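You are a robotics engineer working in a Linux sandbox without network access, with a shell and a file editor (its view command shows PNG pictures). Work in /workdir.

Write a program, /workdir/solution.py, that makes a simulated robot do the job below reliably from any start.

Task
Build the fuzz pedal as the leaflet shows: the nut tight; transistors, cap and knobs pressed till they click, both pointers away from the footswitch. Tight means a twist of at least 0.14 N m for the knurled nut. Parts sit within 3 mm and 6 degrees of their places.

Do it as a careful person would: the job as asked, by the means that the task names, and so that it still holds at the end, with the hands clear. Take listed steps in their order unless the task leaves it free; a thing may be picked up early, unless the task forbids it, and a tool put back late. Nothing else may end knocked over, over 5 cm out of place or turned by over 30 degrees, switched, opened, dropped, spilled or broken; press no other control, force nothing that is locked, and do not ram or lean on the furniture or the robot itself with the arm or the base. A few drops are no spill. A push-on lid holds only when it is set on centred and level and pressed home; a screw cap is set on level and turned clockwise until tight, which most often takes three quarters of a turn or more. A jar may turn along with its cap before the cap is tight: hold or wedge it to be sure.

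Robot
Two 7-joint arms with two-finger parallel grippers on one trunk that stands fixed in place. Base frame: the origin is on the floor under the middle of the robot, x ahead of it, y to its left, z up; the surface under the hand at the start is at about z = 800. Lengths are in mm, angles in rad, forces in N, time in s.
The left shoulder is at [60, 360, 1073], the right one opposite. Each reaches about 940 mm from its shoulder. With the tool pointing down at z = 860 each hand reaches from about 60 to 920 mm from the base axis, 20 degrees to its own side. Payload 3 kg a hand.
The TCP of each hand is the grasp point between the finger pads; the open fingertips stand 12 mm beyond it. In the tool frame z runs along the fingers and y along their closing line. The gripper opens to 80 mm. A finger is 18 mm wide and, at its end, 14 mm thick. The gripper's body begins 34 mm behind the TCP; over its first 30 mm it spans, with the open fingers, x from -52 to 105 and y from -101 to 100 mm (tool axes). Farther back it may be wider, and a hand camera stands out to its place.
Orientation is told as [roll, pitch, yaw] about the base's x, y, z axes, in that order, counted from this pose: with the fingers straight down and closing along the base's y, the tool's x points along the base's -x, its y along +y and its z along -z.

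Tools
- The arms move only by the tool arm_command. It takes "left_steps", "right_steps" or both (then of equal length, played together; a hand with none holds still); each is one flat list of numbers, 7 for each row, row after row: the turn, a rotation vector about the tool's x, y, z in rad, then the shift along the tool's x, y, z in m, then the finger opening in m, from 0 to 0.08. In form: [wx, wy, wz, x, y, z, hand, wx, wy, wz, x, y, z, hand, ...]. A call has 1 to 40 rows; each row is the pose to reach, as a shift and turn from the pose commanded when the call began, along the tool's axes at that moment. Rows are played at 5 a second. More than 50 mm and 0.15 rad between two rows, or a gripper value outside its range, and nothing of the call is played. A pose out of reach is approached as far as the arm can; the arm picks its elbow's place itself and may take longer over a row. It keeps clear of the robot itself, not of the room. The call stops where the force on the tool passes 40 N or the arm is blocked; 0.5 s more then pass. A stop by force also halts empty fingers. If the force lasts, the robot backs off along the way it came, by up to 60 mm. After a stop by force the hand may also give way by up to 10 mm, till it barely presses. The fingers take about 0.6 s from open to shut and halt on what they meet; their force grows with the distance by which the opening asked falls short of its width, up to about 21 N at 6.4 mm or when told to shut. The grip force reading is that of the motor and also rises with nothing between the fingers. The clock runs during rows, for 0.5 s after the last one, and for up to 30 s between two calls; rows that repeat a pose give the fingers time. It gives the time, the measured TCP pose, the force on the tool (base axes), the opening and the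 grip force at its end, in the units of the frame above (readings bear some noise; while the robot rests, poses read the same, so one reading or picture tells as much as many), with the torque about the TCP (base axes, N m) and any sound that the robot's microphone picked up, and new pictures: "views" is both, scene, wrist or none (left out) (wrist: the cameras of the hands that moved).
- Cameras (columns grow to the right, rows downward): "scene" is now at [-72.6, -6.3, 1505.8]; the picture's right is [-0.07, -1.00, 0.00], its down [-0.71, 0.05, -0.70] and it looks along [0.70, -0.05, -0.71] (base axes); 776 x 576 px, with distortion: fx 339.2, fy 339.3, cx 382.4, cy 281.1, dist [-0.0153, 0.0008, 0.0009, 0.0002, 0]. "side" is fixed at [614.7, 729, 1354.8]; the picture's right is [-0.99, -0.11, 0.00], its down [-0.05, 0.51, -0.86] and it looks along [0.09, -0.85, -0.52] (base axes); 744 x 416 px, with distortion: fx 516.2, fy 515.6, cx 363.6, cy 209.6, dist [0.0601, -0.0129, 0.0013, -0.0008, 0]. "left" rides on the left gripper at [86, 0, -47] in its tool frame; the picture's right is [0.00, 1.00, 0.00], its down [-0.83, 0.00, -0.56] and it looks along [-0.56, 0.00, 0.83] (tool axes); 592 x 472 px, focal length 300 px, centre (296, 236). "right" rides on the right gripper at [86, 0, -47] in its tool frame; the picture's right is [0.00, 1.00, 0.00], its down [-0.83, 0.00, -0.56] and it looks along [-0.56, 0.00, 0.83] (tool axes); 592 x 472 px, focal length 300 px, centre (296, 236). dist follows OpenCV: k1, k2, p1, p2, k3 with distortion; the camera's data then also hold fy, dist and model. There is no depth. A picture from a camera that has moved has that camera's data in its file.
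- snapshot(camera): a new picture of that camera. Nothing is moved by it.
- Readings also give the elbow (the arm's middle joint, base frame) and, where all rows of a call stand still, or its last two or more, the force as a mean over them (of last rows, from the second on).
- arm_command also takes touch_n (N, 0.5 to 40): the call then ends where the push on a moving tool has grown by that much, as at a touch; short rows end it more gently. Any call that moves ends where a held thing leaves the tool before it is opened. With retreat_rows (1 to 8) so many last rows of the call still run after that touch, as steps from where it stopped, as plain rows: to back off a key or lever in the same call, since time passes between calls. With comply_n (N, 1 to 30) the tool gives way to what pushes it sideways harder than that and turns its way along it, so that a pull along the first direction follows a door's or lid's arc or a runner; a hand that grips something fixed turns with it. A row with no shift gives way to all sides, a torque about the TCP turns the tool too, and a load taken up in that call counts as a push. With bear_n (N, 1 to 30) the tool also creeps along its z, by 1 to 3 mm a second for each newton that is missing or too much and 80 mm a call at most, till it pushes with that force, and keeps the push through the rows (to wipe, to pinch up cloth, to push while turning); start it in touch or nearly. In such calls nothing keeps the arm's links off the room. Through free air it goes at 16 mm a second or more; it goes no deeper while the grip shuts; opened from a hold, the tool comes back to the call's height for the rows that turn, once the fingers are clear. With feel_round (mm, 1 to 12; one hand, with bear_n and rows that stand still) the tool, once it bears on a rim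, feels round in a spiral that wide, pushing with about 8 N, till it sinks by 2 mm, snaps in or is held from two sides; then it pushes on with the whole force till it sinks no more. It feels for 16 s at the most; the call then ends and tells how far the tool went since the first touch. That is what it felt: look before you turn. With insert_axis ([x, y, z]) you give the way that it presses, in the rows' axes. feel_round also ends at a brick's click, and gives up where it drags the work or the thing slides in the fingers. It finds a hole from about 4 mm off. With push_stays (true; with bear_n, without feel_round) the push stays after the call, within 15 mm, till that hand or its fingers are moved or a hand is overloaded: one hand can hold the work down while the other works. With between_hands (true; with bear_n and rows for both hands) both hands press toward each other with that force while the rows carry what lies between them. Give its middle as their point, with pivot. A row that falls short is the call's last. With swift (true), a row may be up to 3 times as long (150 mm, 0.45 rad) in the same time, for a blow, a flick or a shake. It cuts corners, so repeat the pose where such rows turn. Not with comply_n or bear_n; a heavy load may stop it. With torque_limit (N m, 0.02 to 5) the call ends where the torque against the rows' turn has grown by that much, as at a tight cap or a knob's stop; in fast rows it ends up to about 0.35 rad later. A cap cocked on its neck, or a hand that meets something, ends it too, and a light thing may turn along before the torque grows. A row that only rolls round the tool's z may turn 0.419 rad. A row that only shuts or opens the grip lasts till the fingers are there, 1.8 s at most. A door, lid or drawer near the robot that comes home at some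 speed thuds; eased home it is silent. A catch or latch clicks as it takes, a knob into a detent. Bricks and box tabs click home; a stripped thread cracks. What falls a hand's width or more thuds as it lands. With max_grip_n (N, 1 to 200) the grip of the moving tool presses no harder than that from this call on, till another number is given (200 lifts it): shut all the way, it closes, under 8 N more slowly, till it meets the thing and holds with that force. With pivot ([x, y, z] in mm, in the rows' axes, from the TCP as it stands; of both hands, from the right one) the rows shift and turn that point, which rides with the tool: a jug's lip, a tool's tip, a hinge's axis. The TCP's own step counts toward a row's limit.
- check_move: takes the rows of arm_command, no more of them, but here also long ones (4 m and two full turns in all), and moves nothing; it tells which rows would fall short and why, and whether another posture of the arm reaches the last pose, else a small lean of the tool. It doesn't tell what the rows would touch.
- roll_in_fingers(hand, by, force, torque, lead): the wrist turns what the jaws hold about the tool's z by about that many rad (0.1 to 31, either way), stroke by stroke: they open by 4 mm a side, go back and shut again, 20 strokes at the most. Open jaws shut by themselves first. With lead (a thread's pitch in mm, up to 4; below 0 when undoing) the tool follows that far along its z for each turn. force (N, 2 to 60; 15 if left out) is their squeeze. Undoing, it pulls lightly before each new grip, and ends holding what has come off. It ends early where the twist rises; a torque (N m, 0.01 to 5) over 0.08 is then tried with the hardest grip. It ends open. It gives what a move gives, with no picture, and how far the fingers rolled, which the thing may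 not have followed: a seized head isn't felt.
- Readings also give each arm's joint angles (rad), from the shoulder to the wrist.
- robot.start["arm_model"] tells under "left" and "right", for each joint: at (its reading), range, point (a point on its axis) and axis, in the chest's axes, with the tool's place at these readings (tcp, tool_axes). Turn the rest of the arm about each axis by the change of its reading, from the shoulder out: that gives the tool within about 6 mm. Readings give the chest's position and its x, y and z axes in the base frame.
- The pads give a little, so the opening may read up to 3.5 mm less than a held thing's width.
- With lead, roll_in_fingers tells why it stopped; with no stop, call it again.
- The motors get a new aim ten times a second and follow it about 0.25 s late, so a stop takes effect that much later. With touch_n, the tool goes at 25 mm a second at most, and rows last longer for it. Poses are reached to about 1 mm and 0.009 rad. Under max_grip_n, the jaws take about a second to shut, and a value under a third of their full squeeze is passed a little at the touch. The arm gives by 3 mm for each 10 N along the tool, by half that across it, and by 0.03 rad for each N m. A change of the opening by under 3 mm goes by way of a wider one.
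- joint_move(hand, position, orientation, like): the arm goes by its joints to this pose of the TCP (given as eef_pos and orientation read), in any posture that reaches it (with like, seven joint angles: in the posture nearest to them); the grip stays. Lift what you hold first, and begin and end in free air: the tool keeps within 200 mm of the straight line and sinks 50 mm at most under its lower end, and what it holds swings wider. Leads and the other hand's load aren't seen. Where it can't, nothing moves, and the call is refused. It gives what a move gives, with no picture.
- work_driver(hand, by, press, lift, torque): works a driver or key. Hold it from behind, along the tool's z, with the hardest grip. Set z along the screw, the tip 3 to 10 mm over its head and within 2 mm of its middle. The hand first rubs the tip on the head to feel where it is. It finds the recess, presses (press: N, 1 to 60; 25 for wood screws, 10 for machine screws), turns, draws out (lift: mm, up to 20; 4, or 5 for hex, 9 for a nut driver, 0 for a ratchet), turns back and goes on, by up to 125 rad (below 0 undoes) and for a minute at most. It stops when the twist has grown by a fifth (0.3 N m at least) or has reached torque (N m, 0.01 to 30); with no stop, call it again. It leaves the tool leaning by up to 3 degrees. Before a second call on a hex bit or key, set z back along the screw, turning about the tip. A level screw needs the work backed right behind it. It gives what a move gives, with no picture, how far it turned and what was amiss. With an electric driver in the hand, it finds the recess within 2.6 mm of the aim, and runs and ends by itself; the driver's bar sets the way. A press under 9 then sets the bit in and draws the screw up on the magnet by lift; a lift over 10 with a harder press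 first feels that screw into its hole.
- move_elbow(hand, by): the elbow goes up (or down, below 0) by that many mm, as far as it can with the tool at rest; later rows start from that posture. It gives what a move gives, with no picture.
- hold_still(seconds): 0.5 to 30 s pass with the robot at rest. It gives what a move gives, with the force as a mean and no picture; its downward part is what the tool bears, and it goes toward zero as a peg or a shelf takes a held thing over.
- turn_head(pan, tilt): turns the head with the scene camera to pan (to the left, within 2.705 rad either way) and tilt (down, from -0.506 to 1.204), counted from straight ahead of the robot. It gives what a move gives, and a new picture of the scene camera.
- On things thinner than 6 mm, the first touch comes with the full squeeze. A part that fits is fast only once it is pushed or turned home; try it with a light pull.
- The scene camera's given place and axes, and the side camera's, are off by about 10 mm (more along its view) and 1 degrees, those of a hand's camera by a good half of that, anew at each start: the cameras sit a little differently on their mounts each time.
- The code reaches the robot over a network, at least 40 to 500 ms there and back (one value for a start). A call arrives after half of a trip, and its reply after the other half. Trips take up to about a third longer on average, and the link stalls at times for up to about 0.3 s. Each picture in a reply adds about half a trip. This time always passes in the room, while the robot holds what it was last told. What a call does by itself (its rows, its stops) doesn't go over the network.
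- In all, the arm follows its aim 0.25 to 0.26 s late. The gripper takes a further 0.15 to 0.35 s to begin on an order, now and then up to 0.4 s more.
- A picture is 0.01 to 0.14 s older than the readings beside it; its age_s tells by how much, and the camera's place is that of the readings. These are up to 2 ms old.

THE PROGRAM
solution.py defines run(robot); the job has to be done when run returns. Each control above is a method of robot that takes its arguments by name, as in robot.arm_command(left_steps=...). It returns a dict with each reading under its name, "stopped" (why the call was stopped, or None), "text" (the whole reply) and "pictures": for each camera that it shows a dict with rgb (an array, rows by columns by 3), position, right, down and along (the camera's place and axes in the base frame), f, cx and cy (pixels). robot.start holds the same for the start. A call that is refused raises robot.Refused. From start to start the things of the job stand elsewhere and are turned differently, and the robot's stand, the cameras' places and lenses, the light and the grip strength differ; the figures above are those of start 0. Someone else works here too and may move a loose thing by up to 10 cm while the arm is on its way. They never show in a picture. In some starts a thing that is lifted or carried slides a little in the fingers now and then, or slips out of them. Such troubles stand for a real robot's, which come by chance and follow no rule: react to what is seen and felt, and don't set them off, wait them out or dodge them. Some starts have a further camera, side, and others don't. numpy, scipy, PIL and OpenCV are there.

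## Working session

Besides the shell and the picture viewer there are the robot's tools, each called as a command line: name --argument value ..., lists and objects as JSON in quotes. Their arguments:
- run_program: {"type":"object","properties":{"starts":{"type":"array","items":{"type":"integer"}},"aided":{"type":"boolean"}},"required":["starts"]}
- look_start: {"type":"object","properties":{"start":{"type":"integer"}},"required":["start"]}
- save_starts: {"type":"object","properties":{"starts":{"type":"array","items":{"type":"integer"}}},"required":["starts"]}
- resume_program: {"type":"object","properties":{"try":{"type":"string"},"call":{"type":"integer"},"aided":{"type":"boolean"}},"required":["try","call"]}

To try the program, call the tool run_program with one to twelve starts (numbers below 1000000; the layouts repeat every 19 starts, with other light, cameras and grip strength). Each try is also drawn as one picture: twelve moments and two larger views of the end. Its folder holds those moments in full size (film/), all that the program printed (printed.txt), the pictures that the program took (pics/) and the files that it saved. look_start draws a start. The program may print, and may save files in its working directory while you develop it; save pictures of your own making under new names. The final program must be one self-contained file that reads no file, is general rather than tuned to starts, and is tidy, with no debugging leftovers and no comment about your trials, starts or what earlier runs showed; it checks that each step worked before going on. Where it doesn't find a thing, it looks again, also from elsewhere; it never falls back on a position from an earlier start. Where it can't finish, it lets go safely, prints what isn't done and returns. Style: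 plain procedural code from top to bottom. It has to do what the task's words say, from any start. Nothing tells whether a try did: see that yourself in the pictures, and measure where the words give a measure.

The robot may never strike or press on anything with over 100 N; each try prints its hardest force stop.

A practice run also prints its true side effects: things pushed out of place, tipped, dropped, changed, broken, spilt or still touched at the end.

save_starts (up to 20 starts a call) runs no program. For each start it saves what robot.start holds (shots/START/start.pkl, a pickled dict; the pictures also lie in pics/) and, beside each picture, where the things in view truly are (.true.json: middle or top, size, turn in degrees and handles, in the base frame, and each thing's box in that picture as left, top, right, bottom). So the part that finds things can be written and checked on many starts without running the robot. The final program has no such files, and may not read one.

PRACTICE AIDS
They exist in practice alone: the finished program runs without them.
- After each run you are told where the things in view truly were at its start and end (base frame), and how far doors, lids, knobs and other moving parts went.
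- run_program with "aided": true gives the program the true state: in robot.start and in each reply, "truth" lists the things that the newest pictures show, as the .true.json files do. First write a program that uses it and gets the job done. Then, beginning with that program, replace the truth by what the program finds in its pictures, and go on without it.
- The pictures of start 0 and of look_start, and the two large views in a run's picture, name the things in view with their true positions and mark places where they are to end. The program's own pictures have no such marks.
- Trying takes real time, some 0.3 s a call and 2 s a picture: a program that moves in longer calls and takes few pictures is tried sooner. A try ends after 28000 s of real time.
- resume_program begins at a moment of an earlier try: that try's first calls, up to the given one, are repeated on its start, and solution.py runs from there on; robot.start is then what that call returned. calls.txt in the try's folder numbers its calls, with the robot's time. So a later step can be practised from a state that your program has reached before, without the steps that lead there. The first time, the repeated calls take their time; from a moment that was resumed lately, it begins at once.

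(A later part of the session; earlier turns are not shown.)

```bash
cd /workdir; cat src/0*.py src/10_arm.py src/20_space.py
```

```text
"""Builds the fuzz pedal of the leaflet. Lengths are in mm, poses are 4 x 4 matrices in the base frame."""
import itertools

import cv2
import numpy as np
from scipy import ndimage
from scipy.optimize import least_squares
from scipy.spatial import ConvexHull
from scipy.spatial.transform import Rotation

HANDS = ('left', 'right')
SIDE = {'left': 1.0, 'right': -1.0}
UP = np.array([0.0, 0.0, 1.0])
TABLE_Z = 800.0
MAT_Z = 812.0

state = {}


# ---------------------------------------------------------------- geometry

def unit(v):
    return v / np.maximum(np.linalg.norm(v, axis=-1, keepdims=True), 1e-9)


def pose_of(position=(0, 0, 0), turn=(0, 0, 0)):
    """Pose from a position and a rotation vector; either may be a list of them."""
    position, turn = np.broadcast_arrays(np.asarray(position, float), np.asarray(turn, float))
    pose = np.tile(np.eye(4), position.shape[:-1] + (1, 1))
    pose[..., :3, :3] = Rotation.from_rotvec(turn.reshape(-1, 3).copy()).as_matrix().reshape(position.shape + (3,))
    pose[..., :3, 3] = position
    return pose


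def spin(angle):
    return pose_of(turn=np.multiply.outer(angle, UP))


def pitch(angle):
    return pose_of(turn=np.multiply.outer(angle, [0.0, 1.0, 0.0]))


def raised(pose, height):
    return pose_of(np.multiply.outer(height, UP)) @ pose


def inverse(pose):
    return np.linalg.inv(pose)


def apply(pose, points):
    return np.asarray(points, float) @ np.swapaxes(pose[..., :3, :3], -1, -2) + pose[..., None, :3, 3]


def turn_of(pose):
    return Rotation.from_matrix(pose[..., :3, :3]).as_rotvec()


def heading(vector):
    return np.arctan2(vector[..., 1], vector[..., 0])


def angle_between(a, b):
    return np.arccos(np.clip(np.sum(unit(a) * unit(b), -1), -1, 1))


def twist(a, b, axis):
    """The angle from a to b about an axis that is square to both."""
    return np.arctan2(np.sum(np.cross(a, b) * axis, -1), np.sum(a * b, -1))


def wrapped(angle):
    return (angle + np.pi) % (2 * np.pi) - np.pi


def box_points(xs, ys, zs, step):
    """Points on the faces of a box."""
    axes = [np.linspace(a, b, int(np.ceil(abs(b - a) / step)) + 1) for a, b in (xs, ys, zs)]
    points = np.stack(np.meshgrid(*axes), -1).reshape(-1, 3)
    return points[((points == points.min(0)) | (points == points.max(0))).any(1)]


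def ring_points(radius, z, count):
    angles = np.arange(count) * 2 * np.pi / count
    return np.c_[radius * np.cos(angles), radius * np.sin(angles), np.full(count, z)]


# ---------------------------------------------------------------- the arms

DOWN = pitch(np.pi)
CAMERA_TILT = 0.5973
CAMERA_MOUNT = pose_of((86, 0, -47)) @ pitch(-CAMERA_TILT) @ spin(np.pi / 2)
UPPER_ARM, LOWER_ARM, WRIST_OFFSET, HAND_LENGTH = 326.6, 392.8, 88.0, 207.0
ELBOW_OFFSETS = (0.2554, 0.2116)
MIDDLE_ROLL = -0.785
TIP = 12.5


def take_reading(reply):
    """Keeps the readings, counts the clicks, and follows what the hands hold."""
    state['reading'].update(reply)
    state['clicks'] += sum(line.count('snap') for line in reply['text'].split('\n') if line.startswith('heard:'))
    for line in reply['text'].split('\n'): line.startswith('heard:') and log('  ', line)  #DBG
    for hand, (name, load) in list(state['held'].items()):
        state['parts'][name] = tool_pose(hand) @ load
        if width(hand) < 1.2 or 'left the tool' in (reply.get('stopped') or ''):
            log('  DROP', name, middle_of(name).round(), round(width(hand), 1))  #DBG
            del state['held'][hand]
            lose(name)
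    return reply


def lose(name):
    state['last seen'][name] = middle_of(name)
    del state['parts'][name]


def tool_pose(hand):
    reading = state['reading']
    turn = Rotation.from_euler('xyz', reading[hand + '_orientation']).as_rotvec()
    return pose_of(reading[hand + '_eef_pos'], turn) @ DOWN


def joints(hand):
    return np.array(state['reading'][hand + '_joint angles'], float)


def width(hand):
    return state['reading'][hand + '_gripper_width']


def other_hand(hand):
    return HANDS[hand == 'left']


def forward(hand, angles):
    """Tool poses, joint axes and joint points for rows of joint angles."""
    arm = state['arms'][hand]
    moved = np.tile(state['chest'], (len(angles), 1, 1))
    axes, points = [], []
    for i in range(7):
        axis, point = unit(np.array(arm['axis'][i])), np.array(arm['point'][i])
        axes.append(moved[:, :3, :3] @ axis)
        points.append(apply(moved, [point])[:, 0])
        turned = pose_of(point, np.outer(angles[:, i] - arm['at'][i], axis))
        moved = moved @ turned @ pose_of(-point)
    tool = pose_of(arm['tcp'], Rotation.from_matrix(np.transpose(arm['tool_axes'])).as_rotvec())
    return moved @ tool, np.stack(axes, 1), np.stack(points, 1)


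def shoulder(hand):
    return apply(state['chest'], state['arms'][hand]['point'])[1]


def solve_joints(hand, poses):
    """Joint angles for tool poses with the elbow up, and by how much each is out of reach (mm, or rad / 100)."""
    along = poses[:, :3, 2]
    forearm = flange = poses[:, :3, 3] - HAND_LENGTH * along - shoulder(hand)
    for _ in range(12):
        pivot = unit(np.cross(forearm, along))
        wrist = flange - WRIST_OFFSET * np.cross(along, pivot)
        reach = np.linalg.norm(wrist, axis=1)
        bend = np.arccos(np.clip((reach ** 2 - UPPER_ARM ** 2 - LOWER_ARM ** 2) / (2 * UPPER_ARM * LOWER_ARM), -1, 1))
        lean = angle_between(wrist, UP) - np.arctan2(LOWER_ARM * np.sin(bend), UPPER_ARM + LOWER_ARM * np.cos(bend))
        level = unit(wrist * [1, 1, 0])
        slope = (lean + bend + ELBOW_OFFSETS[1])[:, None]
        forearm = level * np.sin(slope) + UP * np.cos(slope)
    swing, turn, roll = SIDE[hand] * np.array([-heading(wrist), twist(np.cross(UP, level), pivot, -forearm),
                                               twist(np.cross(along, pivot), -poses[:, :3, 0], -along)])
    angles = np.c_[swing, lean - ELBOW_OFFSETS[0], 0 * lean, bend + sum(ELBOW_OFFSETS), turn,
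                   angle_between(forearm, along), MIDDLE_ROLL + wrapped(roll - MIDDLE_ROLL)]
    low, high = np.transpose(state['arms'][hand]['range'])
    beyond = np.c_[low + 0.15 - angles, angles + 0.15 - high, 0.25 + 0.2 * np.abs(turn) - angles[:, 5]].max(1)
    return angles, np.maximum(100 * beyond, reach + 1.5 - UPPER_ARM - LOWER_ARM)


def line(start, goal, step=45.0, turn_step=0.13):
    """Poses along the straight line from start (left out) to goal."""
    shift, turn = goal[:3, 3] - start[:3, 3], turn_of(goal @ inverse(start))
    count = int(max(1, np.ceil(np.linalg.norm(shift) / step), np.ceil(np.linalg.norm(turn) / turn_step)))
    share = np.arange(1, count + 1)[:, None] / count
    return list(pose_of(start[:3, 3] + share * shift, share * turn) @ pose_of(turn=turn_of(start)))


def follow(robot, hand, poses, opening=None, **options):
    """Plays the poses as rows. Returns why the arm stopped early, or None."""
    if opening is not None:
        state['opening'][hand] = float(np.clip(opening, 0, 80))
    origin = tool_pose(hand)
    for first in range(0, len(poses), 40):
        batch = np.array(poses[first:first + 40])
        steps = inverse(origin) @ batch
        rows = np.c_[turn_of(steps), steps[:, :3, 3] / 1000, np.full(len(steps), state['opening'][hand] / 1000)]
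        reply = take_reading(robot.arm_command(**{hand + '_steps': rows.ravel().tolist()}, **options))
        if reply['stopped']:
            return reply['stopped']
        origin = batch[-1]
    return None


def move(robot, hand, goal, step=45.0, opening=None, **options):
    return follow(robot, hand, line(tool_pose(hand), goal, step), opening, **options)


def set_opening(robot, hand, opening, **options):
    follow(robot, hand, [tool_pose(hand)], opening, **options)


def miss(hand, goal):
    """How far the tool is from a pose, with a turn counted at 50 mm from the TCP."""
    offset = inverse(goal) @ tool_pose(hand)
    return np.linalg.norm(offset[:3, 3]) + 50 * np.linalg.norm(turn_of(offset))


def approach(robot, hand, goal, gaps, step, force, way=-UP, point=(0, 0, 0)):
    """Comes up to a pose along one way, halting at these gaps to correct the arm's play at one point of the tool.

    The last stretch is gone in short steps. Returns why it stopped early, or None."""
    stopped = move(robot, hand, pose_of(-gaps[0] * way) @ goal, 4, touch_n=max(force, 4))
    for gap in gaps[1:]:
        shift = apply(goal, [point])[0] - gap * way - apply(tool_pose(hand), [point])[0]
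        if gap == gaps[-1]: log('   run-in', (shift - (shift @ way) * way).round(2), np.degrees(turn_of(tool_pose(hand) @ inverse(goal))).round(1), stopped)  #DBG
        options = {'step': step, 'touch_n': force} if gap == gaps[-1] else {'step': 4, 'touch_n': max(force, 4)}
        stopped = stopped or move(robot, hand, pose_of(shift) @ tool_pose(hand), **options)
    return stopped


def start_state(robot):
    start = robot.start
    chest = pose_of(start['chest position'], Rotation.from_matrix(np.transpose(start['chest axes'])).as_rotvec())
    state.clear()
    state.update(arms=start['arm_model'], chest=chest, reading={}, clicks=0, random=np.random.default_rng(0),
                 parts={}, held={}, fitted=['base'], fastened=[], askew=[], doubts=[],
                 clutter=np.zeros(MAP_SIZE, np.float32), tint={hand: MAT_TINT for hand in HANDS},
                 opening={hand: 80.0 for hand in HANDS}, correction={hand: np.eye(4) for hand in HANDS})
    state['last seen'] = {}
    take_reading(start)


# ---------------------------------------------------------------- free space

MAP_CORNER = np.array([250.0, -750.0])
MAP_SIZE = (900, 1500)
HIGH_Z = 1080.0
TALL_Z = 875.0
CARRYING_Z = 885.0
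PARKED = {hand: pose_of((340, 440 * SIDE[hand], 1150)) @ DOWN for hand in HANDS}
FINGER_POINTS = np.vstack([box_points((-9, 9), (1, 14.5), (-4.5, TIP), 4.5)]
                          + [box_points((-10.5, 10.5), (7, outer), (z, z), 5.5) for outer, z in ((17, -8), (20, -14), (23, -21), (26, -28))])
BODY_POINTS = np.vstack([
    box_points((-18, 18), (-104, 104), (-34, -34), 9), box_points((-19, 19), (-104, 104), (-60, -47), 13),
    box_points((-23, 23), (-104, 104), (-110, -75), 23), box_points((-52, -27), (-18, 18), (-81, -44), 9),
    box_points((75, 110), (-14, 14), (-82, -48), 10), box_points((30, 75), (-14, 14), (-100, -80), 15),
    box_points((-25, 25), (45, 95), (-160, -115), 25)] + [ring_points(48, z, 16) for z in (-110, -140, -170, -200)])
SWAYS = pose_of(turn=[(0, 0, 0), (0.3, 0, 0), (-0.3, 0, 0), (0, 0, 0.7), (0, 0, -0.7)])
FOREARM = ((0, 0), (0, 70), (0.15, 65), (0.3, 50), (0.45, 25), (0.6, 0), (0.8, 0))
BALL_POINTS = np.vstack([ring_points(1, 0, 16), ring_points(0.8, -0.6, 12), ring_points(0.4, -0.92, 6)])


def disc(radius):
    return cv2.getStructuringElement(cv2.MORPH_ELLIPSE, (2 * radius + 1, 2 * radius + 1))


def cells(points):
    return tuple(np.clip((points[..., k] - (MAP_CORNER[k] - 0.5)).astype(np.int32), 0, MAP_SIZE[k] - 1) for k in (0, 1))


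def set_heights(heights):
    """Keeps two maps of what stands on the bench: a tight one, and one with a wide margin."""
    heights = heights.astype(np.float32)
    state['heights'] = np.array([cv2.dilate(heights, disc(2)), cv2.dilate(heights, disc(9)) + 3])


def room_under(points):
    """The least free height under each set of points, by the tight map and by the wide one."""
    rows, columns = cells(points)
    index = rows * MAP_SIZE[1] + columns
    return np.array([(points[..., 2] - heights.take(index)).min(-1) for heights in state['heights']])


def finger_points(opening):
    finger = FINGER_POINTS + np.multiply.outer(opening, [[0, 0.5, 0]])
    return np.concatenate([finger, finger * [1, -1, 1]], -2)


def hand_room(poses):
    """Free height under the gripper at any opening, with the wide margin; below zero it would touch."""
    return room_under(apply(poses, np.vstack([BODY_POINTS, *finger_points([0, 40, 80])])))[1]


def arm_room(hand, angles):
    """Free height under the wrist and forearm for rows of joint angles."""
    _, axes, points = forward(hand, angles)
    wrist, elbow = points[:, 5], points[:, 3]
    middles = np.stack([points[:, 6], (wrist + points[:, 6]) / 2]
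                       + [wrist + share * (elbow - wrist) + bulge * axes[:, 5] for share, bulge in FOREARM], 1)
    return room_under((middles[:, :, None] + 60 * BALL_POINTS).reshape(len(angles), -1, 3))[1]


def load_room(hand, poses):
    """Free height under what the hand holds."""
    if hand not in state['held']:
        return np.full(len(poses), np.inf)
    name, load = state['held'][hand]
    return room_under(apply(poses @ load, shape_of(name)['edges'][::4, 0]))[1]


def usable(hand, poses):
    """Whether the arm reaches each pose with ease and with room to spare."""
    angles, beyond = solve_joints(hand, poses)
    return (beyond < -3) & (arm_room(hand, angles) > 0) & (hand_room(poses) > 12)


def raise_elbow(robot, hand):
    """Brings the arm back to the posture with the elbow up, on which all checks of its room rest."""
    postures = np.array([joints(hand), solve_joints(hand, tool_pose(hand)[None])[0][0]])
    elbow, wanted = forward(hand, postures)[2][:, 3]
    if np.linalg.norm(wanted - elbow) > 60 and wanted[2] > elbow[2] + 5:
        before = tool_pose(hand), joints(hand), state['reading']['time_s']  #DBG
        take_reading(robot.move_elbow(hand=hand, by=float(wanted[2] - elbow[2])))
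        log('   elbow', hand, (wanted - elbow).round(), (wanted - forward(hand, joints(hand)[None])[2][0, 3]).round(), round(miss(hand, before[0]), 1), round(state['reading']['time_s'] - before[2], 1), before[1][:3], joints(hand)[:3])  #DBG


def travel(robot, hand, goal, opening=None):
    """Goes up, over everything in the way, and down to the goal. Tells whether the hand got there with all it held."""
    other, holding = other_hand(hand), hand in state['held']
    if goal is not PARKED[hand] and other not in state['held'] and miss(other, PARKED[other]) > 40:
        travel(robot, other, PARKED[other])
    here = tool_pose(hand)
    lowest = max(min(here[2, 3], goal[2, 3]), CARRYING_Z * (miss(hand, goal) > 70))
    routes = []
    for level in np.arange(lowest, max(lowest, here[2, 3], goal[2, 3], HIGH_Z + 90) + 1, 20.0):
        ends = np.array([raised(pose, max(level - pose[2, 3], 0)) for pose in (here, goal)])
        angles = solve_joints(hand, ends)[0]
        angles[0, 6] = joints(hand)[6] + wrapped(angles[0, 6] - joints(hand)[6])
        between = np.linspace(angles[0], angles[1], int(np.abs(angles[1] - angles[0]).sum() / 0.04) + 2)
        poses = forward(hand, between)[0]
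        room = np.min([hand_room(poses) - 15, load_room(hand, poses) - 15, arm_room(hand, between)])
        routes.append((room, ends, poses))
        if room > 0:
            break
    _, (first, last), poses = max(routes, key=lambda route: route[0])
    rows = [first]
    for pose, after in zip(poses[1:-1], list(poses[2:-1]) + [last]):
        if len(line(rows[-1], after)) > 1:
            rows += line(rows[-1], pose)
    rows += line(rows[-1], last)
    stopped = first[2, 3] > here[2, 3] + 1 and move(robot, hand, first)
    stopped = stopped or follow(robot, hand, line(tool_pose(hand), first)[:-1] + rows[1:] + [last], opening)
    if not stopped:
        raise_elbow(robot, hand)
    for _ in range(2):
        if not stopped and miss(hand, goal) > 3:
            stopped = move(robot, hand, goal, 30)
    if stopped or miss(hand, goal) > 3: log('  travel', hand, stopped, round(miss(hand, goal), 1), goal[:3, 3].round(), tool_pose(hand)[:3, 3].round(), joints(hand).round(2), solve_joints(hand, goal[None])[0][0].round(2))  #DBG
    return miss(hand, goal) < 4 and holding == (hand in state['held'])


def viewing_pose(target, distance, yaw, slant):
    """Tool poses whose camera looks at the target along the heading yaw, slant away from straight down."""
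    camera = pose_of(target) @ spin(yaw) @ pitch(-np.asarray(slant)) @ DOWN @ spin(np.pi / 2)
    return camera @ pose_of(np.multiply.outer(distance, -UP)) @ inverse(CAMERA_MOUNT)


def photo(robot, hand):
    picture = take_reading(robot.snapshot(camera=hand))['pictures'][hand]
    axes = Rotation.from_matrix(np.c_[picture['right'], picture['down'], picture['along']])
    lens = np.array([[picture['f'], 0, picture['cx'] - 0.5], [0, picture['f'], picture['cy'] - 0.5], [0, 0, 1]])
    fingers = [tool_pose(each) @ spin(turn) @ pose_of((0, width(each) / 2, 0)) for each in HANDS for turn in (0, np.pi)]
    return {'rgb': np.ascontiguousarray(picture['rgb']), 'hand': hand, 'lens': lens, 'opening': width(hand),
            'given': pose_of(picture['position'], axes.as_rotvec()), 'fingers': fingers}


def stereo_pair(robot, hand, middles, distances):
    """Two pictures taken side by side, from the first of these viewpoints that the arm can use."""
    poses = np.array([middles @ pose_of(np.outer(np.minimum(distances, 240) * share, (0, 1, 0))) for share in (-0.11, 0.11)])
    for first in range(0, len(middles), 60):
        good = usable(hand, poses[:, first:first + 60].reshape(-1, 4, 4)).reshape(2, -1).all(0)
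        if good.any():
            chosen = first + np.argmax(good)
            pair = [dict(photo(robot, hand), nearest=0.55 * min(distances[chosen], 245))
                    for pose in poses[:, chosen] if travel(robot, hand, pose, 80)]
            return [pair] if len(pair) == 2 else []
    return []


def overview(robot):
    """Stereo pairs of the bench from above all that may stand on it."""
    set_heights(np.full(MAP_SIZE, HIGH_Z - 12))
    for hand in HANDS:
        here = tool_pose(hand)
        move(robot, hand, raised(here, max(HIGH_Z + 50 - here[2, 3], 1)))
    yaws, slants = np.array(list(itertools.product((0, -0.3, 0.3, -0.6, 0.6, -1, 1), (0, 0.15, 0.3)))).T
    pairs = []
    for hand in HANDS:
        for y, yaw, slant in ((260, 0.7, 0.55), (40, -1.0, 0.3), (120, -2.6, 0.05)):
            distances = (HIGH_Z + 130 - MAT_Z) / np.cos(slant + slants)
            middles = viewing_pose((700, SIDE[hand] * y, MAT_Z), distances, SIDE[hand] * yaw + yaws, slant + slants)
            pairs += stereo_pair(robot, hand, middles, distances)
    return pairs


def look(robot, target, distance, name=None):
    """Two stereo pairs of a point from different sides, with as little as possible in the line of sight."""
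    yaws, slants, distances, sway = np.array(list(itertools.product(
        np.arange(20) * np.pi / 10, (0.15, 0.4, 0.62, 0.85), distance * np.array([1, 1.2, 1.5, 2]), range(len(SWAYS))))).T
    middles = viewing_pose(target, distances, yaws, slants) @ CAMERA_MOUNT @ SWAYS[sway.astype(int)] @ inverse(CAMERA_MOUNT)
    rays = unit((middles @ CAMERA_MOUNT)[:, :3, 3] - target)
    sight = target + ring_points(6, 0, 4)[:, None] + rays[:, None, None] * np.arange(4.0, distance, 4)[:, None]
    update_heights(without=name)
    hidden = (sight[..., 2] < state['heights'][0][cells(sight)]).any(2).mean(1)
    update_heights()
    cost = 2 * hidden + 2 * distances / distance + np.abs(slants - 0.55) + 0.25 * (sway > 0)
    pairs = []
    for hand in sorted(HANDS, key=lambda hand: -SIDE[hand] * target[1]):
        for _ in range(2 - len(pairs)):
            order = np.argsort(cost + 0.08 * np.linalg.norm(turn_of(middles @ inverse(tool_pose(hand))), axis=1))
            taken = stereo_pair(robot, hand, middles[order], distances[order])
            for first, second in taken:
                used = (first['given'][:3, 3] + second['given'][:3, 3]) / 2 - target
                cost = cost + 2 * np.maximum(0.9 - angle_between(rays, used), 0)
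            pairs += taken
    return pairscat: 'src/0*.py': No such file or directory
```

```bash
cd /workdir; cat src/30_survey.py src/40_models.py src/50_fit.py
```

```text
# ---------------------------------------------------------------- cameras and the bench

def camera(view):
    return view['given'] @ state['correction'][view['hand']]


def project(view, points):
    local = apply(inverse(camera(view)), points)
    return (local / np.maximum(local[..., 2:], 1.0) @ view['lens'].T)[..., :2]


def open_pixels(view):
    """Mask of the pixels that the hand's own fingers leave free."""
    mask = np.full(view['rgb'].shape[:2], 255, np.uint8)
    half = view['opening'] / 2
    boxes = (((-9, 9), (half, half + 15), (-5.5, TIP)), ((-11, 11), (half + 6, half + 28), (-45, -4.5)))
    for box, mirror in itertools.product(boxes, (1, -1)):
        corners = apply(view['given'] @ inverse(CAMERA_MOUNT), box_points(*box, 99) * [1, mirror, 1])
        cv2.fillConvexPoly(mask, cv2.convexHull(project(view, corners).round().astype(np.int32)), 0)
    return cv2.erode(mask, disc(2), borderValue=0)


def flatten(view, image, plane, size, step):
    """The image as it lies on a plane: rows run along the plane's x, columns along its y."""
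    local = inverse(camera(view)) @ plane
    warp = view['lens'] @ np.c_[local[:3, 1] * step, local[:3, 0] * step, local[:3, 3]]
    return cv2.warpPerspective(image, warp, size[::-1], flags=cv2.WARP_INVERSE_MAP | cv2.INTER_LINEAR)


def calibrate(views):
    """Finds how each camera sits on its mount, from features that several pictures share."""
    plane, step = pose_of((450, -480, MAT_Z)), 0.9
    sift = cv2.SIFT_create(nfeatures=900, contrastThreshold=0.02)
    for view in views:
        if 'features' not in view:
            grey = flatten(view, cv2.cvtColor(view['rgb'], cv2.COLOR_RGB2GRAY), plane, (680, 1070), step)
            mask = cv2.erode(flatten(view, open_pixels(view), plane, (680, 1070), step), disc(8))
            spots, words = sift.detectAndCompute(grey, mask)
            places = apply(plane, np.reshape([(s.pt[1] - 0.25, s.pt[0] - 0.25, 0) for s in spots], (-1, 3)) * step)
            view['features'] = places, unit(apply(inverse(camera(view)), places)), words
    matches = []
    for (i, first), (j, second) in itertools.combinations(enumerate(views), 2):
        (places, rays, words), (places2, rays2, words2) = first['features'], second['features']
        if min(len(places), len(places2)) > 10:
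            matches += [(i, j, *rays[a.queryIdx], *rays2[a.trainIdx]) for a, b in cv2.BFMatcher().knnMatch(words, words2, k=2)
                        if a.distance < 0.7 * b.distance and np.linalg.norm(places[a.queryIdx] - places2[a.trainIdx]) < 60]
    matches = np.reshape(matches, (-1, 8))
    i, j = matches[:, :2].astype(int).T
    given = np.array([view['given'] for view in views])
    which = [HANDS.index(view['hand']) for view in views]

    def corrections(x):
        return pose_of(x.reshape(2, 6)[:, :3], x.reshape(2, 6)[:, 3:] / 500)

    def residuals(x):
        cameras = given @ corrections(x)[which]
        a = (cameras[i, :3, :3] @ matches[:, 2:5, None])[..., 0]
        b = (cameras[j, :3, :3] @ matches[:, 5:8, None])[..., 0]
        base = cameras[j, :3, 3] - cameras[i, :3, 3]
        scale = np.sqrt(np.sum(np.cross(base, a) ** 2 + np.cross(base, b) ** 2, 1)) + 1e-6
        return np.r_[300 * np.sum(np.cross(a, b) * base, 1) / scale, 0.03 * x]

    x = np.zeros(12)
    for spread in (4, 1, 0.3):
        x = least_squares(residuals, x, loss='cauchy', f_scale=spread, max_nfev=15).x
    state['correction'] = dict(zip(HANDS, corrections(x)))


def depth_points(pair):
    """Points on the surfaces that both pictures of a stereo pair show."""
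    first, second = (camera(view) for view in pair)
    across = second[:3, 3] - first[:3, 3]
    baseline = np.linalg.norm(across)
    down = unit(np.cross(first[:3, 2], across))
    axes = pose_of(first[:3, 3], Rotation.from_matrix(np.c_[across / baseline, down, np.cross(across / baseline, down)]).as_rotvec())
    lens, (rows, columns), reach = pair[0]['lens'], pair[0]['rgb'].shape[:2], 128
    images, masks = [], []
    for view in pair:
        warp = view['lens'] @ camera(view)[:3, :3].T @ axes[:3, :3] @ inverse(lens) @ [[1, 0, -reach], [0, 1, 0], [0, 0, 1]]
        flags = cv2.WARP_INVERSE_MAP | cv2.INTER_LINEAR
        image = np.log(cv2.GaussianBlur(view['rgb'].astype(np.float32), (0, 0), 0.7) + 12)
        images.append(cv2.warpPerspective(np.clip((image - 2.5) * 82, 0, 255).astype(np.uint8), warp, (columns + reach, rows), flags=flags))
        masks.append(cv2.warpPerspective(cv2.erode(open_pixels(view), disc(5)), warp, (columns + reach, rows), flags=flags) > 250)
    matcher = cv2.StereoSGBM_create(0, reach, 5, P1=600, P2=4000, disp12MaxDiff=1, uniquenessRatio=12, speckleWindowSize=120,
                                    speckleRange=1, mode=cv2.STEREO_SGBM_MODE_HH)
    shift = matcher.compute(*images) / 16
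    v, u = np.nonzero((shift > 4) & masks[0])
    seen = masks[1][v, np.maximum(u - shift[v, u].astype(int), 0)]
    v, u = v[seen], u[seen]
    rays = np.c_[u - reach, v, np.ones(len(u))] @ inverse(lens).T
    return apply(axes, rays * (lens[0, 0] * baseline / shift[v, u])[:, None])


def sensed_layer(pair):
    """Height map of one stereo pair in cells of 2 mm, a little low where it is unsure; 0 where it shows nothing."""
    if 'layer' not in pair[0]:
        points, eye = depth_points(pair), camera(pair[0])[:3, 3]
        distance = np.linalg.norm(points - eye, axis=1)
        layer = np.zeros(np.floor_divide(MAP_SIZE, 2), np.float32)
        lowered = np.where(distance > pair[0]['nearest'], points[:, 2] - (distance / 190) ** 2, 0)
        np.maximum.at(layer, tuple(index // 2 for index in cells(points)), lowered)
        pair[0]['layer'] = cv2.morphologyEx(layer, cv2.MORPH_CLOSE, disc(1))
    return pair[0]['layer']


def modelled_heights(names):
    heights = np.full(MAP_SIZE, TABLE_Z, np.float32)
    for name in names:
        model, pose = shape_of(name), state['parts'][name]
        rows, columns = cells(apply(pose, model['corners']))
        index = np.mgrid[rows.min():rows.max() + 1, columns.min():columns.max() + 1].reshape(2, -1)
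        starts = np.c_[index.T + MAP_CORNER, np.full(index.shape[1], TABLE_Z + 200)]
        tops = TABLE_Z + 200 * (1 - first_hit(model, pose, starts, starts - 200 * UP))
        heights[tuple(index)] = np.maximum(heights[tuple(index)], tops)
    return heights


def update_heights(without=None):
    """Renews the map from the clutter and the known parts that no hand holds."""
    names = set(state['parts']) - {without} - {name for name, _ in state['held'].values()}
    state['support'] = modelled_heights(names)
    set_heights(np.maximum(state['support'], state['clutter']))


def bare_ground(views, places):
    """Which places on the ground show the colour of the bare mat or bench in at least two pictures."""
    votes = np.zeros(places.shape[:2])
    for view in views:
        pixels = project(view, places)
        near = (sample(open_pixels(view), pixels)[..., 0] > 250) & (np.linalg.norm(places - camera(view)[:3, 3], axis=2) < 380)
        colours = sample(view['rgb'], pixels)[near]
        votes[near] += likeness(colours, view['hand'], 'wood') + likeness(colours, view['hand'], 'teal') * (places[near, 2] > TABLE_Z) > 0.6
    return votes >= 2


def complete_tall_things(heights):
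    """Tall things beside the mat show only in part: they are taken to go on outward, and to rise further behind."""
    middle = cells(middle_of('mat'))[1] // 2
    for side in (heights[:, middle + 131:], heights[:, middle - 131::-1]):
        side[:] = np.maximum(side, np.maximum.accumulate(np.where(side > TALL_Z, side, 0), 1))
        rising = cv2.dilate(np.uint8(side > TALL_Z + 65), np.ones((40, 1), np.uint8), anchor=(0, 39))
        side[rising > 0] = np.maximum(side[rising > 0], HIGH_Z - 10)


def note_clutter(pairs, around=None):
    """Maps what the stereo pairs show besides the known parts, everywhere or around one point.

    A height counts where two pairs agree or one shows a broad patch, unless the bare ground is seen there."""
    ranked = np.sort([sensed_layer(pair) for pair in pairs], 0)
    broad = cv2.morphologyEx(ranked[-1], cv2.MORPH_OPEN, disc(5))
    heights = cv2.medianBlur(np.maximum(ranked[-2], np.where(broad > TALL_Z, broad, 0)), 3)
    heights[[0, -1]] = heights[:, [0, -1]] = 0
    closed = cv2.morphologyEx(heights, cv2.MORPH_CLOSE, disc(12))
    heights = np.where((closed > TALL_Z) & (heights == 0), closed, heights)
    if around is None:
        complete_tall_things(heights)
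    places = np.dstack([2 * np.moveaxis(np.indices(heights.shape), 0, 2) + MAP_CORNER + 0.5, heights])
    places[..., 2] = ground_under(places)
    known = state['clutter'][::2, ::2]
    renewed = (heights > 0) & ((known < TALL_Z) | (heights > known))
    if around is not None:
        renewed &= np.linalg.norm(places[..., :2] - around[:2], axis=2) < 60
    heights = np.where(renewed, heights, known)
    low = heights < np.where(places[..., 2] > TABLE_Z, TALL_Z, TABLE_Z + 25)
    modelled = cv2.dilate(modelled_heights(set(state['parts']) - {'mat'}), disc(4))[::2, ::2]
    heights[(low & bare_ground(sum(pairs, []), places)) | (heights < places[..., 2] + 3.5)] = 0
    heights[(modelled > TABLE_Z) & (heights < TALL_Z + 10)] = 0
    heights = np.where(low, cv2.morphologyEx(heights, cv2.MORPH_OPEN, disc(1)), heights)
    state['clutter'] = np.kron(heights, np.ones((2, 2), np.float32))
    update_heights()


# ---------------------------------------------------------------- shapes of the kit

def lathe(colour, profile, x=0.0, y=0.0):
    """A round convex solid from (diameter, height) pairs."""
    return colour, np.vstack([ring_points(diameter / 2, z, 24) for diameter, z in profile]) + [x, y, 0]


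def drum(colour, diameter, bottom, top, x=0.0, y=0.0):
    return lathe(colour, ((diameter, bottom), (diameter, top)), x, y)


def block(colour, xs, ys, zs):
    return colour, np.array(list(itertools.product(xs, ys, zs)), float)


def shape(solids, spacing):
    """Bounding planes, edge pieces and surface points of a set of convex solids."""
    planes, edges, skin, colours = [], [], [], []
    random = np.random.default_rng(0)
    for colour, corners in solids:
        hull = ConvexHull(corners)
        normals = hull.equations[:, :3]
        planes.append(np.unique(hull.equations.round(5), axis=0))
        for face, k in itertools.product(range(len(normals)), range(3)):
            other = hull.neighbors[face, k]
            if other > face and normals[face] @ normals[other] < 0.9999:
                a, b = corners[np.delete(hull.simplices[face], k)]
                count = int(np.linalg.norm(b - a) / spacing) + 1
                edges += [(a + (b - a) * (i + 0.5) / count, (b - a) / count, normals[face], normals[other]) for i in range(count)]
        triangles = corners[hull.simplices]
        areas = np.cumsum(np.linalg.norm(np.cross(*np.swapaxes(triangles[:, 1:] - triangles[:, :1], 0, 1)), axis=1) / 2)
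        for face in np.searchsorted(areas, np.arange(spacing ** 2, areas[-1], 2 * spacing ** 2)):
            skin.append((random.dirichlet((1, 1, 1)) @ triangles[face], normals[face]))
            colours.append(colour)
    corners = np.vstack([corners for _, corners in solids])
    return {'solids': solids, 'planes': np.vstack(planes), 'firsts': np.cumsum([0] + [len(p) for p in planes[:-1]]),
            'edges': np.array(edges), 'skin': np.array(skin), 'colours': np.array(colours), 'spacing': spacing,
            'corners': corners, 'middle': (corners.min(0) + corners.max(0)) / 2, 'size': np.ptp(corners, axis=0)}


def knob_solids(colour, pointer):
    return [drum(colour, 22.6, 0, 2.8), lathe(colour, ((20.4, 1), (19.2, 16.3))),
            block(pointer, (1, 11), (-0.8, 0.8), (16.7, 16.9)), drum('black', 6.4, -0.08, 0.5)]


SWITCH_X, CRADLE_X, BOARD_X = -60.0, -28.0, 32.5
SOCKET_X, POT_X, PAIR_Y = -15.5, 21.5, (14.4, -14.4)
SHAPES = {
    'mat': shape([block('wood', (-100, 100), (-260, 260), (-12, 0)), block('teal', (-89, 89), (-249, 249), (-1, 0.08))], 12),
    'base': shape([block('steel', (-78, 78), (-30, 30), (6.6, 7.2)), block('black', (-60, 60), (-12, 12), (0, 7)),
                   block('blue', (-68.8, -51.2), (-8.8, 8.8), (7, 38.3)),
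                   drum('steel', 12, 37, 52, SWITCH_X), lathe('steel', ((6, 51), (6, 65), (2.7, 68)), SWITCH_X),
                   block('black', (-41.2, -13.3), (-24.3, 24.3), (7, 7.7))]
                  + [block('black', (x - 1.2, x + 1.2), (-20, 20), (7, 13)) for x in (-43.7, -12.3)]
                  + [drum('brass', 7.8, 7, 13.2, x, y) for x, y in ((2, 0), (35, 0), (58, 17), (58, -17))]
                  + [lathe('brass', ((4, 13), (4, 19.7), (1.5, 21.5)), x) for x in (2, 35)], 3.0),
    'board': shape([block('green', (-37.6, 37.6), (-24.1, 24.1), (0, 1))]
                   + [drum('black', 5.3, 0.5, 1.08, x) for x in (-30.6, 2.5)]
                   + [solid for y in PAIR_Y for solid in (
                       drum('cream', 12.3, 0.5, 8, SOCKET_X, y), drum('black', 4.9, 7, 8.08, SOCKET_X, y),
                       drum('steel', 16.7, 0.5, 12.7, POT_X, y), drum('brass', 7, 12, 15, POT_X, y),
                       lathe('steel', ((6.1, 14), (6.1, 36.5), (2.5, 40)), POT_X, y))], 2.5),
    'cover': shape([block('orange', (-77, 77), (-29, 29), (0, 33.7)), drum('black', 13.1, 33, 33.78, SWITCH_X)]
                   + [drum('black', 7.6, 33, 33.78, BOARD_X + POT_X, y) for y in PAIR_Y], 3.5),
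    'battery': shape([block('black', (-23.8, 21.3), (-12.7, 12.7), (0, 15.6)), block('yellow', (8, 21.4), (-12.8, 12.8), (15.5, 15.9))]
                     + [block('steel', (21, 24.5), (y - 3, y + 3), (6, 11)) for y in (-6.4, 6.4)], 2.0),
    'transistor': shape([lathe('brass', ((2.5, 0), (4.2, 1), (4.2, 6))), drum('steel', 11.2, 5.6, 6.2), drum('steel', 9.2, 6, 16)], 1.0),
    'nut': shape([drum('brass', 22.2, 0, 9.6), drum('black', 12.5, -0.08, 9.68)], 1.5),
    'cap': shape([lathe('grey', ((22.1, 0), (22.1, 9.2), (19.8, 11.1), (8, 12.7))), drum('black', 6.4, -0.08, 1)], 1.5),
    'cream knob': shape(knob_solids('cream', 'black'), 1.5),
    'blue knob': shape(knob_solids('blue', 'cream'), 1.5)}


def first_hit(model, pose, starts, ends):
    """The share of each line from start to end at which it enters the model; 1 where it doesn't."""
    planes = (model['planes'] @ inverse(pose)).astype(np.float32)
    start, end = (np.asarray(points, np.float32) @ planes[:, :3].T + (planes[:, 3] + 0.03) for points in (starts, ends))
    entering = start - end > 1e-4
    crossing = start / np.where(entering, start - end, np.minimum(start - end, -1e-4))
    enters = np.maximum.reduceat(np.where(entering, crossing, 0), model['firsts'], 1)
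    leaves = np.minimum.reduceat(np.where(entering, 1, crossing), model['firsts'], 1)
    return np.where(enters < leaves, enters, 1).min(1)


def shape_of(name):
    return SHAPES[name.rstrip(' 12')]


def middle_of(name, pose=None):
    return apply(state['parts'][name] if pose is None else pose, [shape_of(name)['middle']])[..., 0, :]


def tilt_of(pose):
    return angle_between(pose[..., :3, 2], UP)


# ---------------------------------------------------------------- fitting shapes to pictures

FINGER = shape([block('black', (-9.5, 9.5), (-0.3, 15.5), (-5, TIP + 0.5)), block('black', (-11, 11), (6, 28), (-60, -4.5))], 50)
SLIDING = (99, 99, 0.01, 1e-4, 1e-4, 9)
MAT_TINT = np.array([4.14, -0.21, 0.05])
# Against the mat: log brightness and its spread, the two ends of a range of (log r/g, log b/g), and its width.
COLOURS = {'teal': (0, 0.35, (0, 0), (0.05, 0), 0.055), 'wood': (0.5, 0.6, (0.38, -0.32), (0.56, -0.56), 0.06),
           'steel': (0.5, 0.7, (0.2, -0.04), (0.3, -0.18), 0.05), 'grey': (-0.25, 0.45, (0.21, -0.05), (0.3, -0.17), 0.05),
           'black': (-0.8, 0.55, (0.22, -0.03), (0.35, -0.25), 0.08), 'cream': (0.9, 0.5, (0.24, -0.17), (0.32, -0.33), 0.04),
           'blue': (0, 0.7, (0, 0.25), (-0.55, 0.55), 0.12), 'green': (0.2, 0.45, (0, -0.28), (-0.7, -0.68), 0.08),
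           'orange': (0.4, 0.55, (0.68, -0.6), (0.88, -1.35), 0.08), 'brass': (0.2, 0.7, (0.4, -0.62), (0.58, -1.15), 0.07),
           'yellow': (0.9, 0.35, (0.33, -0.55), (0.42, -1.7), 0.06)}


def sample(image, pixels):
    pixels = np.asarray(pixels, np.float32)
    flat = pixels.reshape(len(pixels), -1, 2)
    return cv2.remap(image, flat, None, cv2.INTER_LINEAR, borderMode=cv2.BORDER_REPLICATE).reshape(pixels.shape[:-1] + (-1,))


def tones(rgb):
    red, green, blue = np.moveaxis(np.log(rgb.astype(np.float32) + 6), -1, 0)
    return np.stack([green, red - green, blue - green], -1)


def likeness(rgb, hand, colour):
    """How surely each pixel has this colour and not that of the wood or the mat, from 0 to 1."""
    tone = tones(rgb) - state['tint'][hand].astype(np.float32)
    fits = {}
    for name in {colour, 'wood', 'teal'}:
        level, spread, first, last, breadth = COLOURS[name]
        span, chroma = np.float32(np.subtract(last, first)), tone[..., 1:] - np.float32(first)
        off = chroma - np.clip(chroma @ span / (span @ span), 0, 1)[..., None] * span
        fits[name] = np.exp(-0.5 * (((tone[..., 0] - level) / spread) ** 2 + (off[..., 0] ** 2 + off[..., 1] ** 2) / breadth ** 2))
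    return fits[colour] / (sum(fits.values()) + 0.04)


def in_sight(view, points, name):
    """Which points lie in the picture with neither a finger nor another part in front of them."""
    eye, pixels = camera(view)[:3, 3], project(view, points)
    shown = ((pixels > 3) & (pixels < np.array(view['rgb'].shape[1::-1]) - 4)).all(1)
    screens = [(shape_of(other), pose) for other, pose in state['parts'].items() if other != name]
    rays = unit(points - eye)
    for model, pose in screens + [(FINGER, pose) for pose in view['fingers']]:
        middle = pose[:3, :3] @ model['middle'] + pose[:3, 3] - eye
        behind = shown & (middle @ middle - (rays @ middle) ** 2 < model['size'] @ model['size'] / 4)
        if behind.any():
            shown[behind] = first_hit(model, pose, [eye], points[behind] + 0.6 * UP) == 1
    return shown


def outline(model, eye):
    """The model's edges as an eye in its own frame sees them: points, directions and lengths."""
    point, piece, first, second = np.swapaxes(model['edges'], 0, 1)
    ray = eye - point
    faces = (np.einsum('ij,ij->i', first, ray) > 0) * 1 + (np.einsum('ij,ij->i', second, ray) > 0)
    keep = np.flatnonzero((faces == 1) | ((faces == 2) & (np.einsum('ij,ij->i', first, second) < 0.5)))
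    keep = keep[first_hit(model, np.eye(4), [eye], point[keep]) == 1]
    along = np.sum(piece[keep] * unit(ray[keep]), 1)
    lengths = np.sqrt(np.maximum(np.sum(piece[keep] ** 2, 1) - along ** 2, 0))
    return point[keep], piece[keep], lengths * np.where(faces[keep] == 1, 1, 0.7)


def surface(model, eye):
    """The model's surface as an eye in its own frame sees it: points, colours and areas."""
    point, normal = np.swapaxes(model['skin'], 0, 1)
    facing = np.einsum('ij,ij->i', normal, unit(eye - point))
    keep = np.flatnonzero(facing > 0.15)
    keep = keep[first_hit(model, np.eye(4), [eye], point[keep]) == 1]
    return point[keep], model['colours'][keep], facing[keep] * 2 * model['spacing'] ** 2


def eye_in(pose, view):
    return pose[:3, :3].T @ (camera(view)[:3, 3] - pose[:3, 3])


def shown_edges(view, name, pose):
    points, pieces, lengths = outline(shape_of(name), eye_in(pose, view))
    shown = in_sight(view, apply(pose, points), name)
    return points[shown], pieces[shown], lengths[shown]


def nearest_edges(view, pose, points, pieces, reach):
    """For each edge piece: its normal in the picture, how far along it the best edge lies, and how clear that is (0 to 1)."""
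    pixels = project(view, apply(pose, points))
    along = unit(project(view, apply(pose, points + 0.1 * pieces)) - pixels)
    normals = along[:, ::-1] * [1, -1]
    count = int(np.ceil(4 * reach)) + 3
    steps = 0.5 * np.arange(-count, count + 1)
    spots = pixels[:, None, None] + steps[:, None, None] * normals[:, None, None] + along[:, None, None] * [[-1], [0], [1]]
    profile = sample(view['rgb'], spots).mean(2)
    slope = np.linalg.norm(profile[:, 3:] - profile[:, :-3], axis=2)
    before, middle, after = slope[:, :-2], slope[:, 1:-1], slope[:, 2:]
    steps = steps[2:-3] + 0.25 + np.clip(0.25 * (after - before) / np.maximum(2 * middle - before - after, 1e-3), -0.25, 0.25)
    clearness = middle / (middle + 6 + 0.15 * profile.mean((1, 2))[:, None]) * (middle >= np.maximum(before, after))
    best = np.arange(len(steps)), np.argmax(clearness ** 2 * np.exp(-0.5 * (steps / reach) ** 2), 1)
    return normals, steps[best], clearness[best]


def refine(name, start, views, reaches=(2.5, 1.5, 1, 0.7), spreads=(99,) * 6, axes=np.eye(4)):
    """Moves the part's model till its edges lie on those of the pictures.

    The six spreads (shifts and turns along the given axes) hold it near its starting pose."""
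    pose, frame = start, axes.copy()
    for reach in reaches:
        edges = [shown_edges(view, name, pose) for view in views]
        for _ in range(2):
            frame[:3, 3] = middle_of(name, pose)
            back = np.r_[(middle_of(name, start) - frame[:3, 3]) @ frame[:3, :3], turn_of(start @ inverse(pose)) @ frame[:3, :3]]
            rows, errors = [np.diag([0.3] * 3 + [3.0] * 3), np.diag(np.divide(1, spreads))], [np.zeros(6), back / spreads]
            for view, (points, pieces, lengths) in zip(views, edges):
                if len(points) > 4:
                    normals, distances, clearness = nearest_edges(view, pose, points, pieces, reach)
                    placed = apply(pose, points)
                    nudged = project(view, placed + 0.1 * frame[:3, :3].T[:, None]) - project(view, placed)
                    pulls = 10 * np.sum(nudged * normals, 2).T
                    weights = np.sqrt(lengths) * clearness / (1 + (distances / reach) ** 2)
                    rows.append(np.c_[pulls, np.cross(apply(inverse(frame), placed), pulls)] * weights[:, None])
                    errors.append(distances * weights)
            step = np.linalg.lstsq(np.vstack(rows), np.concatenate(errors), rcond=None)[0]
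            pose = frame @ pose_of(step[:3], step[3:]) @ inverse(frame) @ pose
    return pose


def agreement(name, pose, views):
    """How well the pictures bear out the part at this pose: the share of its edges that they show,
    the share of its surface that has the right colour, and the weight of all this evidence."""
    model = shape_of(name)
    edges, areas = np.array([0, 5.0]), {colour: np.array([0, 1.0]) for colour in set(model['colours'])}
    for view in views:
        points, pieces, lengths = shown_edges(view, name, pose)
        if len(points) > 4:
            _, distances, clearness = nearest_edges(view, pose, points, pieces, 0.8)
            edges += [np.minimum(2 * clearness, 1) * np.exp(-0.5 * (distances / 0.7) ** 2) @ lengths, lengths.sum()]
        points, colours, patches = surface(model, eye_in(pose, view))
        shown = in_sight(view, apply(pose, points), name)
        for colour in set(colours[shown]):
            these = shown & (colours == colour)
            found = likeness(sample(view['rgb'], project(view, apply(pose, points[these]))), view['hand'], colour)
            areas[colour] += [found @ patches[these], patches[these].sum()]
    area = sum(areas.values())
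    return edges[0] / edges[1], area[0] / area[1], edges @ [1, -0.45] + area @ [1, -0.3] / (2 * model['spacing'])
```

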